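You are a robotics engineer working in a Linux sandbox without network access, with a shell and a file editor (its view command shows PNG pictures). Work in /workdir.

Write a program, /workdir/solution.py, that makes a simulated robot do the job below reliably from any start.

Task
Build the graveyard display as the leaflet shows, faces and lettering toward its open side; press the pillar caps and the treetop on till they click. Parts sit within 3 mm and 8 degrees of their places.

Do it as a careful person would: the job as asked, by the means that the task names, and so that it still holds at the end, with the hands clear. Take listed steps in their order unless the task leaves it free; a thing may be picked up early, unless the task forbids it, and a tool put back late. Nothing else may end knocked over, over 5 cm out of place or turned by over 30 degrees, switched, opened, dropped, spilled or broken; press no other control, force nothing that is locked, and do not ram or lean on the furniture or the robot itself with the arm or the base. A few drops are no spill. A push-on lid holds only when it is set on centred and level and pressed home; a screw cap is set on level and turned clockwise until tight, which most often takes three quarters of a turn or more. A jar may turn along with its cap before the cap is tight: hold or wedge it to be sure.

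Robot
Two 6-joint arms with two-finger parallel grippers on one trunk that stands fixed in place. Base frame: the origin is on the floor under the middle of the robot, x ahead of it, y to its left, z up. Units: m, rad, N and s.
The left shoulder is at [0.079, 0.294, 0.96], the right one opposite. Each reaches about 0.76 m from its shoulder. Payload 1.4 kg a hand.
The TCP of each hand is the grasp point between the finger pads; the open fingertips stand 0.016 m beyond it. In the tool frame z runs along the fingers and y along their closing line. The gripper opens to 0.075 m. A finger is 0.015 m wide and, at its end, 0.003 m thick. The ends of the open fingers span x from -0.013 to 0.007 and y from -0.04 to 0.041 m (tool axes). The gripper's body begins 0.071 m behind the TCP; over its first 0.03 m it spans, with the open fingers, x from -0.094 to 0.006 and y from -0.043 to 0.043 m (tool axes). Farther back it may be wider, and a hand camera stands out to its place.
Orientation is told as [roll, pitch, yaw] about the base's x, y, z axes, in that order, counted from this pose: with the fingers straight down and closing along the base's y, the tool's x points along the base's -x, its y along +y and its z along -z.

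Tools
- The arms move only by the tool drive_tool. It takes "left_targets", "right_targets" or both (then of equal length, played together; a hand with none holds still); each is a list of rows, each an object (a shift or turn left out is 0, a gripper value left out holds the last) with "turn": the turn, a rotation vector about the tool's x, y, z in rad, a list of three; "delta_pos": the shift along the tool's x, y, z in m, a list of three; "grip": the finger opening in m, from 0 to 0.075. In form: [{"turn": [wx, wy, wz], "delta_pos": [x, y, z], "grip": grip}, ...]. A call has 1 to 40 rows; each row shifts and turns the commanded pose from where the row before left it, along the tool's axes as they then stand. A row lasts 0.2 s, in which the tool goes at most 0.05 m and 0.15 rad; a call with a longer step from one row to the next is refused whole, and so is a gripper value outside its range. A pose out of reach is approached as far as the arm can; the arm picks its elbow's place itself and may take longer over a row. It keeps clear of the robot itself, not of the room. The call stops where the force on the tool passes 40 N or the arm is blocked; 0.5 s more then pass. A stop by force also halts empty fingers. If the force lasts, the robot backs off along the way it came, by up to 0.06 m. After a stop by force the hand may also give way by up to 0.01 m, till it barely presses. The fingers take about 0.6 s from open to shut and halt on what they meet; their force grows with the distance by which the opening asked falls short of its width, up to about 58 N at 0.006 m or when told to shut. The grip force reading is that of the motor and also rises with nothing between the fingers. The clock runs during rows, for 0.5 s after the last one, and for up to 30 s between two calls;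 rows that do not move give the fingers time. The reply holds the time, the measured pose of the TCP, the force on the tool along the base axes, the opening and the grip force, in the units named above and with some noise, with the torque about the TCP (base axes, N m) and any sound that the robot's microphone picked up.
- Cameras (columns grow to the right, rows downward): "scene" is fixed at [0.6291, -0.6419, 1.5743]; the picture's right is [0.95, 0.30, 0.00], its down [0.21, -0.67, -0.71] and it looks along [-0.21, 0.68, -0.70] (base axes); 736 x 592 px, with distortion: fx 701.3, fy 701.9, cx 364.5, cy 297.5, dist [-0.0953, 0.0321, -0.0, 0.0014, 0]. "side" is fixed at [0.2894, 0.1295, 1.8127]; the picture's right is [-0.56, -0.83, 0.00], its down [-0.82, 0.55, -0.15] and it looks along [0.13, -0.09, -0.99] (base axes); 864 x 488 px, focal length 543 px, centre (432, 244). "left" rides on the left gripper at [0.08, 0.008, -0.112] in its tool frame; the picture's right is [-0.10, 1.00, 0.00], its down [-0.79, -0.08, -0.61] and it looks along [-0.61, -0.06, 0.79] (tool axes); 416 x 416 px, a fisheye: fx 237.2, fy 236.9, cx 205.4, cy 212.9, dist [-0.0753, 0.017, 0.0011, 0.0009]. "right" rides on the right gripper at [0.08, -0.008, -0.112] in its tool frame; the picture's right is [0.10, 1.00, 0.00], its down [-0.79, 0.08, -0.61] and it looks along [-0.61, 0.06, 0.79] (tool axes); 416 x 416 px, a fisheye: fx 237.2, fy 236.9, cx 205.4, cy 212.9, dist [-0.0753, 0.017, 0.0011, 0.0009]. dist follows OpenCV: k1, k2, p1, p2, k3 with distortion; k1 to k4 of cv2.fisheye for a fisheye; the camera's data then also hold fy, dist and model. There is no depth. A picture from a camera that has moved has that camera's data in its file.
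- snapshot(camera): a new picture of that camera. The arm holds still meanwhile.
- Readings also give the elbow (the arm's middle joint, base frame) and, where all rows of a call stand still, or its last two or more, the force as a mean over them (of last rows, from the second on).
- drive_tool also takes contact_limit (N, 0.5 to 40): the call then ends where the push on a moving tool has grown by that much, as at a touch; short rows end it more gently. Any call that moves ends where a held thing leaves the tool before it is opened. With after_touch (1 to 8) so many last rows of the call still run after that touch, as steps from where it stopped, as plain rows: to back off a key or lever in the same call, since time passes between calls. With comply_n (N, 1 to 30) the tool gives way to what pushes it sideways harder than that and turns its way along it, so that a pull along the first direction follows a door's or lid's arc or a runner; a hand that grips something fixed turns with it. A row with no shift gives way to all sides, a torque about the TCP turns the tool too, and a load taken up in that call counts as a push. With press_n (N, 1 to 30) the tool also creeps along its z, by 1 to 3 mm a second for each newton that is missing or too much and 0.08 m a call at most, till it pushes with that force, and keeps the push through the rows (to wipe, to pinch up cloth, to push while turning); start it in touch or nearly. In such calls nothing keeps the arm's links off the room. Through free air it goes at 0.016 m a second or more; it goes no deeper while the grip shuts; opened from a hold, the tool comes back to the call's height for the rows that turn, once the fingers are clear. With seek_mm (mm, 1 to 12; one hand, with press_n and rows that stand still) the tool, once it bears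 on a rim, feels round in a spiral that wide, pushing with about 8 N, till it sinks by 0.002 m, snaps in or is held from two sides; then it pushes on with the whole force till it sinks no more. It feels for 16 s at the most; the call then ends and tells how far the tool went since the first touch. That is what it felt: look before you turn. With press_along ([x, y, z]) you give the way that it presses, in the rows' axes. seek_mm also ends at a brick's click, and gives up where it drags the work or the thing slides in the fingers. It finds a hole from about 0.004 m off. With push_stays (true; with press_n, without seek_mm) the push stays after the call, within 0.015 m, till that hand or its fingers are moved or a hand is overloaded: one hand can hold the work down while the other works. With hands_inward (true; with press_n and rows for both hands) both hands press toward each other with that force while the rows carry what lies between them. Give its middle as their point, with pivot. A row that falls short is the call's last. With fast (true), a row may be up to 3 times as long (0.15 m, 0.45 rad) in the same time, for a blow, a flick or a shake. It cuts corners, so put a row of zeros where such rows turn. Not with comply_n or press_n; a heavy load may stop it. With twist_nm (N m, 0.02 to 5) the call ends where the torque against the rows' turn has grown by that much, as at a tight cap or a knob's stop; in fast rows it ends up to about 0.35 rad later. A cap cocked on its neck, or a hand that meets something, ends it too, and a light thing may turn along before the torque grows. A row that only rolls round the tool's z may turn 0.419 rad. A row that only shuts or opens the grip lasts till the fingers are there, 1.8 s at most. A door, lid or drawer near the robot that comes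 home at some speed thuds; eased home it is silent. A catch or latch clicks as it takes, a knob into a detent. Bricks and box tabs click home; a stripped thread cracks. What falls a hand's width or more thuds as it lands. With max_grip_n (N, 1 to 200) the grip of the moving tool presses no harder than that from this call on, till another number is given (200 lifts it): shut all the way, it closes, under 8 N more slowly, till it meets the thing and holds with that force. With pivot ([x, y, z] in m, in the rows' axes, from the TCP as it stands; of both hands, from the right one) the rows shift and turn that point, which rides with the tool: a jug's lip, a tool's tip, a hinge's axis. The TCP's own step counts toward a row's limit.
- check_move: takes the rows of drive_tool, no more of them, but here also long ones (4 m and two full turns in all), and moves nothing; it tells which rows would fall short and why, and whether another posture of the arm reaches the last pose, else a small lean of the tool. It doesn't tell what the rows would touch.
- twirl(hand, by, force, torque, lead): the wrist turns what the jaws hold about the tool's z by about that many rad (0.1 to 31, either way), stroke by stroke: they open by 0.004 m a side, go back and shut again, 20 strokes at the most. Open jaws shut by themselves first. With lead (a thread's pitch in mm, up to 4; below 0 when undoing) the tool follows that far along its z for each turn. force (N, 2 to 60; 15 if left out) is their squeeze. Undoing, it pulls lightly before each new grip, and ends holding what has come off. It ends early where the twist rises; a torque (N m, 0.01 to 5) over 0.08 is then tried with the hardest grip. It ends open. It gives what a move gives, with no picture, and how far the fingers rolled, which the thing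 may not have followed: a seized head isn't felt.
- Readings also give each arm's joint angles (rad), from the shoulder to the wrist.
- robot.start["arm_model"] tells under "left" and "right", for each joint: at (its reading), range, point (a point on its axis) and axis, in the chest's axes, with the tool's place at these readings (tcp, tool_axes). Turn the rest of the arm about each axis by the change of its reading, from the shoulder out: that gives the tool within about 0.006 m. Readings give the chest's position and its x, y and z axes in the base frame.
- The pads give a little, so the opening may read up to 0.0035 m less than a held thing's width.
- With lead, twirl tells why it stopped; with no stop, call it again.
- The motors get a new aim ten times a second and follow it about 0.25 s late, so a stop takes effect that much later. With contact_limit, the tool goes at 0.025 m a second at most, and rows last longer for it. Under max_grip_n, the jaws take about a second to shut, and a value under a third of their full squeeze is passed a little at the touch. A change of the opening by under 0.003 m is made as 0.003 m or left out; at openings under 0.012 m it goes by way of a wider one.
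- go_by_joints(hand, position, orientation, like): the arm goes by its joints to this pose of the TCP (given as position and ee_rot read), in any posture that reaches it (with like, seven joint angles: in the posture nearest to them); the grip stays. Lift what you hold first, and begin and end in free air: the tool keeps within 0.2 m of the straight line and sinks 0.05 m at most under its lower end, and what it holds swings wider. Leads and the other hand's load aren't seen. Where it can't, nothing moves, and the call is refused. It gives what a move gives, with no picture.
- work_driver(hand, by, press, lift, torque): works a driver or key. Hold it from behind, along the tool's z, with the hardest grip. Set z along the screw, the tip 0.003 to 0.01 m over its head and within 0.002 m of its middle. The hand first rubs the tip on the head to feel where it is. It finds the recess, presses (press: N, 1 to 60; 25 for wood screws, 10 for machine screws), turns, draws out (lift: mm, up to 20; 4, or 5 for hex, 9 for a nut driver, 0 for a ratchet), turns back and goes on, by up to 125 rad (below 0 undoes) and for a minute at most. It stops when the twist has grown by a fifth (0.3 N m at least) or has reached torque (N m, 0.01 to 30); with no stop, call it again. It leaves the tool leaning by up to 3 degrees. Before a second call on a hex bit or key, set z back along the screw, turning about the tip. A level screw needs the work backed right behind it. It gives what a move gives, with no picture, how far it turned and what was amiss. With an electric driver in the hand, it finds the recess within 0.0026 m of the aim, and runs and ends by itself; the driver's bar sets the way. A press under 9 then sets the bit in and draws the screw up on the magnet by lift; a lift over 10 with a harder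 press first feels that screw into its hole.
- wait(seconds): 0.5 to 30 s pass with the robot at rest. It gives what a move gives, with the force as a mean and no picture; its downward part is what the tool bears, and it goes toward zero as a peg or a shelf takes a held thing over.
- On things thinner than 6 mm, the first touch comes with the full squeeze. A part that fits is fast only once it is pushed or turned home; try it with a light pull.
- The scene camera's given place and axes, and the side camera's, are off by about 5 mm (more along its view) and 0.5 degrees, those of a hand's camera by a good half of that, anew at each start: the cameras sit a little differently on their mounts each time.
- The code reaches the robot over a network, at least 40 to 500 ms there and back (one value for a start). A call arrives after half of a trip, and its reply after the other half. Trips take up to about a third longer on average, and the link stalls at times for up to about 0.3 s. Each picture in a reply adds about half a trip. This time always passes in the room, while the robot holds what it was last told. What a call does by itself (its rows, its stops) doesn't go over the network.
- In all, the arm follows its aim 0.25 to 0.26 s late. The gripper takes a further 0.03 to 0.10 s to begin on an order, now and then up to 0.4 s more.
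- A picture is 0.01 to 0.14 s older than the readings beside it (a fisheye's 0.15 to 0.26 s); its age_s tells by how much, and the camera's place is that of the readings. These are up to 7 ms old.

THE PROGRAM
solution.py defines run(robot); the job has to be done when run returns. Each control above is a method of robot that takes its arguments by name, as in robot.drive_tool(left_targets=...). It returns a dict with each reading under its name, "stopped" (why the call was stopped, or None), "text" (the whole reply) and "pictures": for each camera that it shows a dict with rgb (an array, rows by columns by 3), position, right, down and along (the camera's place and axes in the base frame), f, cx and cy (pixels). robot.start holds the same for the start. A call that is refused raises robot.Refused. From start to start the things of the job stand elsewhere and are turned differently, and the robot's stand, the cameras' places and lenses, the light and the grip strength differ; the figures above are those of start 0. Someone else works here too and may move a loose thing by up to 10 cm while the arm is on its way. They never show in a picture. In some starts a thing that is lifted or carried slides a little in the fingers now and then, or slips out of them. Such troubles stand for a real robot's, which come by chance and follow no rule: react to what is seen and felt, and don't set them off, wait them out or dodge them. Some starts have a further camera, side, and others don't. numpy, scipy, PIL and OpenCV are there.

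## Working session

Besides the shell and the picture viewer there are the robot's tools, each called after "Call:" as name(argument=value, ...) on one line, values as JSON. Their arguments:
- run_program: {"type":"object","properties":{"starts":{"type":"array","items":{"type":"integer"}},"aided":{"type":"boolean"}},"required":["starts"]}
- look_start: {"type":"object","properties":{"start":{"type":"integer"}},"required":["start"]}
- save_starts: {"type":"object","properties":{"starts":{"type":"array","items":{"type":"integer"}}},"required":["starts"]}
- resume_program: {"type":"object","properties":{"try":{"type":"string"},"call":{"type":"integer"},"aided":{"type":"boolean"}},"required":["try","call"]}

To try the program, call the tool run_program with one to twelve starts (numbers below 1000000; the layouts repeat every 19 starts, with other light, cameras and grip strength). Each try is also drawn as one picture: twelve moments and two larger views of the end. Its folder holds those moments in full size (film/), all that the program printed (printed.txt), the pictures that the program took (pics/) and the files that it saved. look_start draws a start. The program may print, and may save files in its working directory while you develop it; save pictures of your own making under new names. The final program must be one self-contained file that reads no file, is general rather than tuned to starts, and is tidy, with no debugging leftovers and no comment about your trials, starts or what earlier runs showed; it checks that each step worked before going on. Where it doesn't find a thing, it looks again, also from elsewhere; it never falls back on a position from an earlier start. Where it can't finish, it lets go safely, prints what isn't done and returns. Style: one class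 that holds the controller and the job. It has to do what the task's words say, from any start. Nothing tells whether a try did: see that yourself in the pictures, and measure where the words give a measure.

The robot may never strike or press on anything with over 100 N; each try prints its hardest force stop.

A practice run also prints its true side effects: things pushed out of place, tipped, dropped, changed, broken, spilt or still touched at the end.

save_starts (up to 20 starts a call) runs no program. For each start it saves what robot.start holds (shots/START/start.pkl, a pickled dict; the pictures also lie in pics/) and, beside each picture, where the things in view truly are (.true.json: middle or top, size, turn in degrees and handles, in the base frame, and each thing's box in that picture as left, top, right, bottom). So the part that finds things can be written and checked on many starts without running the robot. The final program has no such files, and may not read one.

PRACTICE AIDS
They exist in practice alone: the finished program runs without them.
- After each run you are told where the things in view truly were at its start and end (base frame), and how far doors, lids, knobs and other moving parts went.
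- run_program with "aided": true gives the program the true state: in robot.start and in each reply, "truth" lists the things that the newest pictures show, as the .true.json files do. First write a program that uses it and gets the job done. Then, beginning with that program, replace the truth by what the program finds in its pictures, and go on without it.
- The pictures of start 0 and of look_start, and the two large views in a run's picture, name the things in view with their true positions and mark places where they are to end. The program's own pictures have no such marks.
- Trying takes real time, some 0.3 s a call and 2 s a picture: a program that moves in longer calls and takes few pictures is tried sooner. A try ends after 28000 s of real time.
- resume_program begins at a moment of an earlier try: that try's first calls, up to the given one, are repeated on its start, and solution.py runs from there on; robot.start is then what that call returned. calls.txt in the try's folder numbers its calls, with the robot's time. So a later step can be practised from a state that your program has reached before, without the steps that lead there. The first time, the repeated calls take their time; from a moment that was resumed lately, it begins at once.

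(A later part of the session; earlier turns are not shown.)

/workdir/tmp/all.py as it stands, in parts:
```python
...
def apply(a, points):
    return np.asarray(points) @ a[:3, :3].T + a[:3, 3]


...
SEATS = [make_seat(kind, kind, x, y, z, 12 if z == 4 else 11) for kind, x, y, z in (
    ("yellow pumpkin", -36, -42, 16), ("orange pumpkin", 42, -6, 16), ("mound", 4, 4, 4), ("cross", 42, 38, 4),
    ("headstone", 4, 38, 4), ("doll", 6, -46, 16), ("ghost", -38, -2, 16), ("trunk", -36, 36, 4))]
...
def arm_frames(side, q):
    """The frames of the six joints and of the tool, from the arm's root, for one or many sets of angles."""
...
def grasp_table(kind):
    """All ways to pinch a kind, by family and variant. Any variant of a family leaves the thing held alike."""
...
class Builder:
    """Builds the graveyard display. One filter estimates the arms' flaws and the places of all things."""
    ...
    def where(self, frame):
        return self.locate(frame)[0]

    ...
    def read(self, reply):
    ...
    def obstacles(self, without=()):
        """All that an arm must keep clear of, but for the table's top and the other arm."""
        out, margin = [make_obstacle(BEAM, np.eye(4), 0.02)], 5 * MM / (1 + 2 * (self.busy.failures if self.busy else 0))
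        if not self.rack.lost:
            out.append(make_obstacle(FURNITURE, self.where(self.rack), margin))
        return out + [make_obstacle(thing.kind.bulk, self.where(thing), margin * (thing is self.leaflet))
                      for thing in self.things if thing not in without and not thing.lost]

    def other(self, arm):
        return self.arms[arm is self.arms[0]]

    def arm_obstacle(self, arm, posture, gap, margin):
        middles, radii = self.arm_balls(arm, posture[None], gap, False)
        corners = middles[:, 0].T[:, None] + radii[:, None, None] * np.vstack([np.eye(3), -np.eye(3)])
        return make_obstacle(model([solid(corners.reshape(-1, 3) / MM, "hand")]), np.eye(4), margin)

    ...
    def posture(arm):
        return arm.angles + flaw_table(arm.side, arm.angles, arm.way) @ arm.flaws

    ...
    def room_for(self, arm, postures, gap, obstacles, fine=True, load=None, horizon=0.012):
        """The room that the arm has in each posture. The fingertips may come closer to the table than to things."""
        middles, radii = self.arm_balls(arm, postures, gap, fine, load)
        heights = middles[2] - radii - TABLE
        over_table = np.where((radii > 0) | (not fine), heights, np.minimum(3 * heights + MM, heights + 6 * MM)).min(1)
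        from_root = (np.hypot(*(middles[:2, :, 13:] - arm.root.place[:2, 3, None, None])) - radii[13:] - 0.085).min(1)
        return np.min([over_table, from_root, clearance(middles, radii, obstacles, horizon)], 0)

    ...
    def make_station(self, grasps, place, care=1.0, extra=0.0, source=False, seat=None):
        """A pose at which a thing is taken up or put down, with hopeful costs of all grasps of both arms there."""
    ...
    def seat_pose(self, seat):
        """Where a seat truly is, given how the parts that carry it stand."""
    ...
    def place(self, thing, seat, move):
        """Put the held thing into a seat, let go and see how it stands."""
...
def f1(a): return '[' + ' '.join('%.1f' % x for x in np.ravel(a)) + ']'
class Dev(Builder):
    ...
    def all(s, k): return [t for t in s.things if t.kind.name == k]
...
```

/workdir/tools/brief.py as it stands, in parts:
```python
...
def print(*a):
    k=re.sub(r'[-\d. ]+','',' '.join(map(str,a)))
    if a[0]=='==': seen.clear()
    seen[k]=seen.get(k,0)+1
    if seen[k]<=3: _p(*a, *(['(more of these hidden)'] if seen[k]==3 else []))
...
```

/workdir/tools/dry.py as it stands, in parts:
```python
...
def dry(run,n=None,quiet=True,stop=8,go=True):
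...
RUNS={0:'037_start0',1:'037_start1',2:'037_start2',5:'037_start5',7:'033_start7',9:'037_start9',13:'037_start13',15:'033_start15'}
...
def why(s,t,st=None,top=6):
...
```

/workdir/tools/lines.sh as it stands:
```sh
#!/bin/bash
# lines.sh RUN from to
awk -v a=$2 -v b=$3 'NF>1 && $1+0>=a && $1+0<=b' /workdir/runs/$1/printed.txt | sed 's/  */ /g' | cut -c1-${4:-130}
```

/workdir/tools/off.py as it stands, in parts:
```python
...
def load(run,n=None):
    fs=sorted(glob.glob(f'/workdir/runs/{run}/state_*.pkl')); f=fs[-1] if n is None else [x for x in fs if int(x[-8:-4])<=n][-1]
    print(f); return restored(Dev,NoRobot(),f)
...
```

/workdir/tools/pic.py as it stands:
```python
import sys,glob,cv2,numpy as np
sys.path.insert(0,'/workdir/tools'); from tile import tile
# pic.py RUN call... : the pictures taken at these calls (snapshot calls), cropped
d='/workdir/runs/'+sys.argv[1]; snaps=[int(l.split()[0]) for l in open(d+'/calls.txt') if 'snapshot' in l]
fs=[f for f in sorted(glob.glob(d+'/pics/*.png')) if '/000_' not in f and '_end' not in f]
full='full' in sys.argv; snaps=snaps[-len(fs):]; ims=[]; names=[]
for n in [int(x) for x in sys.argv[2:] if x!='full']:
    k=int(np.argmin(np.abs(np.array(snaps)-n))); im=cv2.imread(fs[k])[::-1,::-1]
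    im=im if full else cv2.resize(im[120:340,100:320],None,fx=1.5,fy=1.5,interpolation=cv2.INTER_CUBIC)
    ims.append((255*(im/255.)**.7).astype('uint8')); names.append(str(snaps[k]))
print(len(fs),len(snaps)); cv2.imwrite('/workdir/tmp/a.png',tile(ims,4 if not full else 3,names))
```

View /workdir/tmp/a.png

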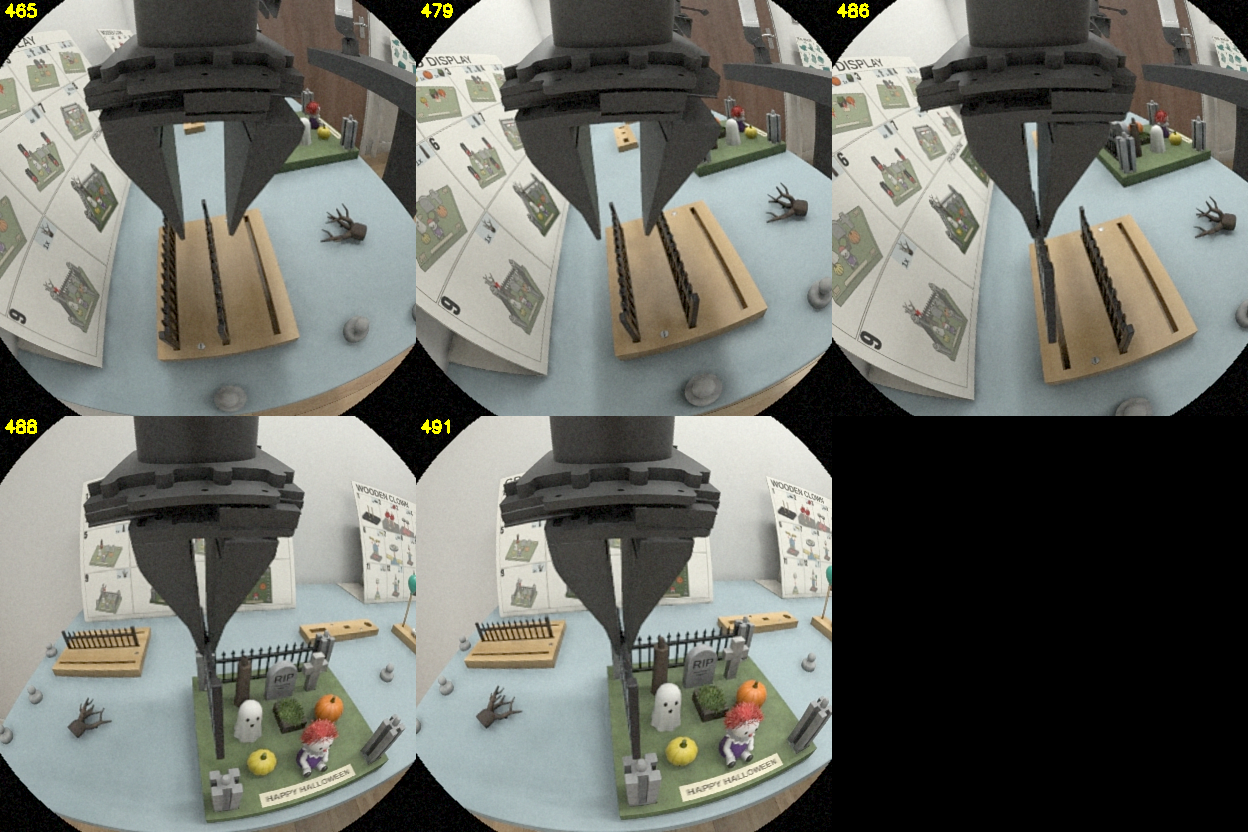

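```bash
cd /workdir && cat > tmp/t81.py <<'E'
exec(open('/workdir/tools/off.py').read())
def moves(run):
    f=open(f'/workdir/runs/{run}/moves.pkl','rb'); out=[]
    try:
        while 1: out.append(pickle.load(f))
    except EOFError: return out
I=lambda a:' '.join('%5d'%x for x in np.round(np.array(a)*1e3))
if __name__=='__main__':
  for m in moves('037_start0'):
    if 464<=m['n']<=476 or 480<=m['n']<=482:
        print(m['n'],'q2 %.2f'%m['a1'][2],'move',I(m['path'][-1]-m['a0'])[:24],'| lead',I(m['sent'][-1]-m['path'][-1])[:24],'| err',I(m['a1']-m['path'][-1])[:24],'| corr',I(m['c1']-m['sent'][-1])[:24])
E
python tmp/t81.py
```

```text
464 q2 0.75 move  -383    65  -125    84  | lead    -4    16   -10    10  | err    -1     8   -20     5  | corr    -1     8   -17     8 
466 q2 0.31 move    10   276  -482   285  | lead     4    16   -10    10  | err     0   -17    32   -12  | corr     0     0     0     0 
467 q2 0.42 move     5    11    36   -51  | lead     4    16    10   -10  | err     0   -22    79   -42  | corr     0     0     0     0 
468 q2 0.43 move     5    20   -23   -14  | lead     4    16   -10   -10  | err     0    -5    28   -30  | corr     0     0     0     0 
469 q2 0.38 move   -19     2  -200   208  | lead    -4   -16   -10    10  | err    -2   -78   149   -76  | corr    -1   -69   141   -74 
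470 q2 0.38 move    13    67   -67     4  | lead     4    16   -10    10  | err     3   -35    72   -29  | corr     0     0     0     0 
471 q2 0.43 move    -3   104  -154    41  | lead    -4    16   -10   -10  | err    -2   -84   198  -112  | corr     0     0     0     0 
472 q2 0.33 move     8    85  -162    74  | lead     4    16   -10    10  | err    -1   -38    70   -35  | corr     0     0     0     0 
473 q2 0.31 move   -17   -23  -106   133  | lead    -4   -16   -10    10  | err     2   -26    77   -29  | corr     1   -27    60   -27 
474 q2 0.30 move     8    60   -77    -6  | lead     4    16   -10   -10  | err    -2    -9    74   -44  | corr     0     0     0     0 
475 q2 0.36 move     7   -12    20   -30  | lead     4   -16    10   -10  | err    -2   -14    37   -17  | corr     0     0     0     0 
476 q2 0.42 move     8    26   -13   -21  | lead     4    16   -10   -10  | err    -4   -45    72   -50  | corr     0     0     0     0 
480 q2 0.71 move    18    23     4   -46  | lead     4    16    10   -10  | err    -2     1    12    -3  | corr     0     0     0     0 
481 q2 0.63 move    11    42   -57     1  | lead     4    16   -10   -10  | err    -3    13   -29     4  | corr     0     0     0     0 
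482 q2 0.64 move    11    23     8   -21  | lead     4    16    10   -10  | err    -2     2     9    -7  | corr     0     0     0     0 
```

```bash
cd /workdir && cat > tmp/t82.py <<'E'
exec(open('/workdir/tools/dry.py').read())
old=Builder.route
def route(s,arm,goal,gap):
    r=old(s,arm,goal,gap)
    if r is None:
        o=s.other(arm); obs=s.obstacles([arm.held])+[s.arm_obstacle(o,s.posture(o),o.gap,.03)]; names=['beam','furn']+[x.kind.name for x in s.things if x is not arm.held and not x.lost]+['arm']
        load=apply(arm.held.place,arm.held.kind.points) if arm.held else None; P=np.linspace(s.posture(arm),goal,12)
        print('NOROUTE',arm.name,bool(arm.held),'from',f1(s.where(arm)[:3,3]*1e3),f1(P[0]),'to',f1((arm.root.place@arm_frames(arm.side,goal)[6])[:3,3]*1e3),f1(goal),'again',[old(s,arm,goal,gap) is not None for _ in range(4)])
        for n,x in zip(['own']+names,[[]]+[[x] for x in obs]):
            q=s.room_for(arm,P,gap,x,False,load,.03)
            if n=='own': own=q
            if n=='own' or (q<np.minimum(own-1e-4,.012)).any(): print('    ',n,(q*1e3).round().astype(int))
    return r
Builder.route=route
for k in (0,5,7): dry(RUNS[k],stop=2)
Builder.route=old
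for k,name,seat in ((2,'cap',16),(1,'treetop',19)):
    s=dry(RUNS[k],stop=3 if k==1 else 0)
    for t in s.all(name):
        if t not in s.seated.values(): t.failures=3; s.busy=t; why(s,t,top=2); u=t
    print('seat'); why(s,u,s.make_station(grasp_table(u.kind),s.seat_pose(SEATS[seat]),seat=SEATS[seat]),top=3)
E
python tmp/t82.py 2>&1 | cut -c1-200
```

```text
NOROUTE left True from [398.9 77.1 804.2] [0.6 0.7 1.5 0.8 1.5 -0.5] to [449.2 246.3 789.2] [0.2 0.7 1.6 0.7 1.5 -0.4] again [True, True, True, True]
     own [30 30 30 30 30 30 30 30 30 30 30 30]
     pillar [30 30 30 30 30 30 30 25 16 11 18 27]
gave up at doll
037_start0 moves 7 drags 1 cpu 12 {'no clear route:treetop': 1, 'no doll is to be found:': 2} []
NOROUTE left True from [457.8 118.2 802.4] [0.5 0.8 1.4 0.9 1.6 -1.4] to [386.7 253.7 787.4] [0.0 0.4 2.1 0.6 1.6 1.8] again [True, True, True, True]
     own [30 30 30 30 30 30 30 30 30 30 30 30]
     pillar [24  3  3  5 18 22 21 30 30 30 30 30]
     pillar [30 30 23  3  2  2  7  6  6 13 18 30]
NOROUTE left False from [386.5 253.4 801.3] [0.0 0.4 2.1 0.6 1.6 1.8] to [521.6 40.4 819.1] [0.5 1.0 0.9 0.9 1.7 0.5] again [True, False, True, True]
     own [30 30 30 30 30 30 30 30 30 30 30 30]
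     pillar [30 30 15 10 24 21 27 30 30 30 30 30]
     pillar [30 30 30 17 19 12 -2  9 29 30 30 30]
     pillar [30 16 20  3  0 15 28 30 30 30 30 30]
     pillar [ 9  9 26 26 29 30 30 30 30 30 30 30]
gave up at headstone
037_start5 moves 9 drags 1 cpu 23 {'no clear route:cap': 1, 'no clear route:plinth': 1, 'no way to move the headstone:headstone': 1} []
NOROUTE right True from [532.2 -117.5 802.4] [0.3 1.1 0.9 1.2 1.6 1.6] to [333.3 96.8 787.4] [1.1 1.0 1.1 1.0 1.6 -1.5] again [False, False, False, False]
     own [30 30 30 30 30 30 30 30 30 30 30 30]
     mound [30 30 30 30 30 20 16  9  8 11 28 30]
     pillar [30 30 30 30 30 30 30 19  6 -7 -7 19]
     pillar [30 30 30 30 30 30 30 30 26 14 12 16]
NOROUTE right True from [431.6 -87.5 802.4] [0.6 0.8 1.5 0.9 1.6 -1.4] to [333.3 96.8 787.4] [1.1 1.0 1.1 1.0 1.6 -1.5] again [False, False, False, False]
     own [30 30 30 30 30 30 30 30 30 30 30 30]
     mound [30 30 30 28 19 13 11 10 13 24 30 30]
     pillar [30 30 30 30 30 29 15  6 -5 -7  4 19]
     pillar [30 30 30 30 30 30 29 18 10 10 11 16]
gave up at cross
033_start7 moves 10 drags 1 cpu 21 {'no clear route:cap': 2, 'no way to move the cross:cross': 1} []
gave up at back right cap
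037_start2 moves 19 drags 0 cpu 36 {'no way to move the cap:cap': 1} [('headstone', 22), ('headstone', 11), ('headstone', 7)]
cap [313.8 -45.2 740.0] up [0.0 0.0 1.0] yaw 10 hopeful [247 266]
   left tilt 0 bear 0 z7 strain 0.4 0.4 tab 11.0 []
   left tilt 10 bear 112 z7 strain 0.8 1.7 tab 10.1 []
   right tilt 0 bear 0 z7 strain 0.3 0.3 tab 11.0 []
   right tilt 10 bear -98 z7 strain 0.3 0.4 tab 10.1 []
cap [398.6 330.3 740.0] up [0.0 0.0 1.0] yaw -3 hopeful [277   0]
   left tilt 0 bear 0 z7 strain 0.3 0.3 tab 11.0 []
   left tilt 10 bear -81 z7 strain 0.3 0.3 tab 10.1 []
cap [537.7 423.0 740.0] up [0.0 0.0 1.0] yaw -13 hopeful [208   0]
   left tilt 0 bear 0 z7 strain 0.5 0.6 tab 11.0 []
   left tilt 10 bear -76 z7 strain 0.5 0.6 tab 10.1 []
seat
cap [564.0 54.0 801.5] up [0.0 0.0 1.0] yaw -91 hopeful [18  0]
   left tilt 20 bear -34 z7 strain 0.9 3.1 tab 12.0 [('fence', 3, 0)]
   left tilt 20 bear -19 z7 strain 0.9 3.1 tab 12.0 [('fence', -1, 0)]
   left tilt 20 bear 11 z7 strain 2.8 inf tab 12.0 []
gave up at treetop
037_start1 moves 22 drags 0 cpu 30 {'no way to move the yellow pumpkin:yellow pumpkin': 1, 'no clear route:fence': 1, 'no clear route:cap': 1, 'no way to move the treetop:treetop': 1} [('yellow pumpki
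treetop [404.5 -249.1 748.3] up [-0.1 -1.0 0.1] yaw -92 hopeful [ 7 25]
   left tilt 48 bear -20 z6 strain 0.7 0.7 tab -8.3 []
   left tilt 39 bear -53 z6 strain 0.6 0.6 tab -15.0 []
   right tilt 6 bear -0 z6 strain 0.2 0.3 tab 9.1 []
   right tilt 16 bear -3 z6 strain 0.2 0.2 tab 7.4 []
seat
treetop [500.2 48.7 805.4] up [0.0 0.0 1.0] yaw -92 hopeful [16  5]
   left tilt 70 bear 10 z6 strain 0.3 0.3 tab 12.0 []
   left tilt 40 bear -110 z6 strain 0.7 1.3 tab 12.0 [('pillar', 3, 0), ('cap', -2, 0)]
   left tilt 30 bear -110 z6 strain 0.6 0.9 tab 12.0 [('cap', -3, 0)]
   right tilt 70 bear 10 z6 strain 0.3 0.3 tab 12.0 []
   right tilt 50 bear 100 z6 strain 1.1 1.1 tab 12.0 [('cross', 3, 0), ('pillar', -4, 0), ('fence', 2, 0)]
   right tilt 60 bear 100 z6 strain 2.8 2.8 tab 12.0 [('cross', -4, 0), ('headstone', 1, 0), ('pillar', -15, 0)]
```

```bash
cd /workdir && tools/lines.sh 037_start2 60 172 120 | grep -v "plinth q" | awk '$1<72 || $1>117' | head -70; tools/lines.sh 037_start0 218 232 120; python tools/pic.py 037_start2 120 128 130 133 168 70; cp tmp/a.png tmp/b.png; python tools/pic.py 037_start0 220 226 229 231; python -c "
import cv2,numpy as np; cv2.imwrite('/workdir/tmp/a.png',np.vstack([cv2.imread('/workdir/tmp/b.png'),cv2.imread('/workdir/tmp/a.png')]))"
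```

```text
60 try [3.0 -0.4 -1.5] aside [0.0 0.0] F 2.4
63 hover [0.1 -1.0 -0.1] aside [0.0 0.0] F 0.0
64 try [1.6 -0.1 -5.7] aside [0.0 0.0] F 0.0
65 down [1.8 0.5 -0.5] aside [0.0 0.0] F 3.8
68 yellow pumpkin q0.25 s1.6 b0.88 err[-1.4 -1.3 0.0]
68 PLACED yellow pumpkin [-0.2 0.3 0.1 -0.1 -0.2 -0.1] True
68 PLAN t177 cpu23 orange pumpkin [301.6 179.0] left cost 0.9 to orange pumpkin tilts 0 0 w30 z11 lean False
70 orange pumpkin q1.99 s10.0 b-0.87 err[-8.5 -54.1 -0.5]
70 TROUBLE the orange pumpkin is not where it was
118 mound q0.21 s0.6 b0.50 err[-0.1 -1.1 0.2]
118 PLACED mound [-0.0 0.1 -0.0 0.0 -0.1 0.4] True
118 PLAN t277 cpu32 cross [502.2 -82.4] left cost 1.4 to cross tilts 40 40 w28 z42 lean False
120 cross q0.11 s3.0 b0.59 err[3.1 -1.3 -0.3]
121 landed [3.4 -4.4 4.7 -0.7 -0.7 -0.2] [0.1 0.9 0.1]
122 landed [1.9 -4.1 5.3 -0.8 -0.4 -0.2] [-1.7 2.5 -0.1]
123 landed [-2.8 3.2 -3.5 0.2 0.5 -0.3] [0.1 0.9 1.0]
125 landed [0.2 -1.1 1.6 -0.1 -0.2 -0.1] [-2.6 2.0 -0.2]
126 landed [0.3 -1.4 2.1 -0.2 -0.3 0.0] [-2.0 1.0 -0.3]
127 landed [1.8 1.1 -0.4 -0.2 -0.3 -0.0] [-1.7 1.6 1.5]
129 landed [0.6 1.0 0.6 -0.6 -0.2 -0.0] [-0.9 1.9 0.9]
130 landed [-1.0 0.4 -0.5 -0.5 -0.2 -0.0] [-2.1 1.4 -0.6]
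131 landed [-1.9 1.6 -2.5 0.0 0.3 0.1] [-1.9 3.0 0.6]
132 grip 27.4 of 28.0, 54.0 N
134 cross q0.18 s3.1 b0.17 err[3.6 -0.4 -0.8] held [23.5 0.0 41.8]
136 cross q0.19 s1.6 b0.03 err[0.6 0.1 0.2] held [22.5 -1.2 41.4]
138 hover [0.3 1.5 8.2] aside [0.0 0.0] F -0.13
139 cross q0.14 s1.4 b-0.07 err[0.5 -0.9 -0.1] held [22.4 -1.6 41.8]
141 hover [1.1 1.5 0.2] aside [0.0 0.0] F 0.5
143 hover [-0.7 -0.2 1.1] aside [0.0 0.0] F 0.0
144 try [2.9 -2.2 -0.1] aside [0.0 0.0] F 1.1
147 hover [0.8 -0.4 1.9] aside [0.2 0.0] F 1.0
148 try [2.2 -0.6 -0.6] aside [0.2 0.0] F 3.1
151 hover [-0.4 -0.1 0.1] aside [0.0 0.2] F 0.6
152 try [3.3 -2.3 -0.3] aside [0.0 0.2] F 1.7
155 hover [-0.2 0.6 0.6] aside [0.2 0.2] F -0.3
156 try [3.9 -1.6 -0.3] aside [0.2 0.2] F 0.7
159 hover [0.4 0.8 7.3] aside [0.8 0.2] F 0.04
160 cross q0.13 s0.7 b-0.12 err[1.0 -1.5 -0.1] held [22.6 -1.7 41.9]
160 cross q0.13 s4.1 b-0.00 err[1.0 -1.5 -0.1] held [22.6 -1.7 41.9]
163 hover [-0.5 -0.7 -0.0] aside [0.0 0.0] F -0.3
164 try [-0.8 -1.1 -4.9] aside [0.0 0.0] F -0.1
165 down [-1.2 -0.6 -2.0] aside [0.0 0.0] F 0.8
168 cross q0.57 s7.2 b-0.26 err[-44.7 9.4 11.8]
168 TROUBLE the cross is not where it was
170 rack q0.29 s2.0 b0.35 
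170 stand q0.15 s1.1 b0.70 
172 rack q0.24 s1.0 b0.57 
172 stand q0.15 s1.3 b0.71 
218 PLAN t474 cpu42 doll [714.8 -148.7] right cost 6.1 to [399.8 -181.5] tilts 50 50 w22 z16 lean False
220 doll q0.42 s0.5 b0.27 err[-1.3 -3.9 0.5]
221 landed [1.0 -0.0 2.1 0.1 -0.2 -0.1] [-2.5 -1.1 -0.7]
222 landed [0.8 -0.1 0.9 0.0 -0.4 -0.2] [-3.1 -1.0 0.6]
223 landed [0.6 0.9 0.7 0.1 -0.5 0.1] [-3.3 -2.1 0.8]
224 grip 19.8 of 22.0, 58.2 N
226 doll q0.41 s0.7 b-0.38 err[-0.8 -3.9 1.1] held [12.9 -0.0 19.9]
226 doll q0.40 s0.5 b-0.38 err[-0.8 -3.9 1.1] held [12.9 -0.0 19.9]
226 TROUBLE the doll is not held as it should be
227 PLAN t488 cpu44 doll [714.0 -146.7] right cost 3.2 to [399.8 -181.6] tilts 50 50 w22 z16 lean False
229 doll q0.35 s0.5 b-0.14 err[-2.1 -0.1 -0.3] held [12.9 -0.0 19.9]
44 44
138 138
```

View /workdir/tmp/a.png

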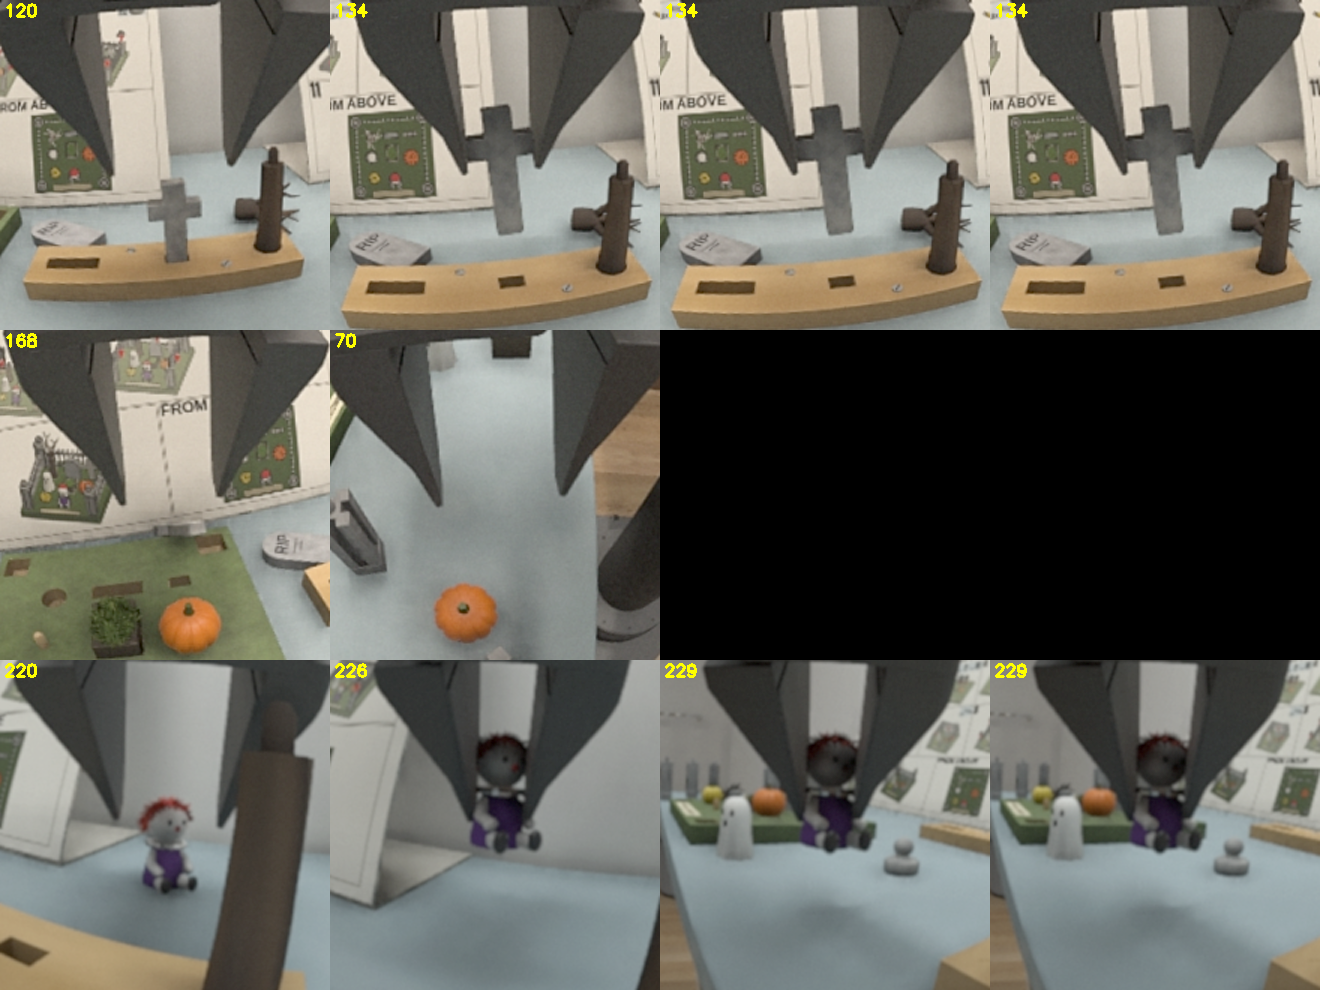

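```bash
cd /workdir; wc -l src/*.py
```

```text
   105 src/a_geometry.py
   121 src/b_shapes.py
   226 src/b_things.py
   283 src/c_vision.py
   171 src/c_vision2.py
   100 src/d_arms.py
   133 src/d_grasps.py
   366 src/e_core.py
   298 src/f_find.py
   230 src/g_plan.py
   342 src/h_handle.py
   217 src/i_job.py
  2592 total
```

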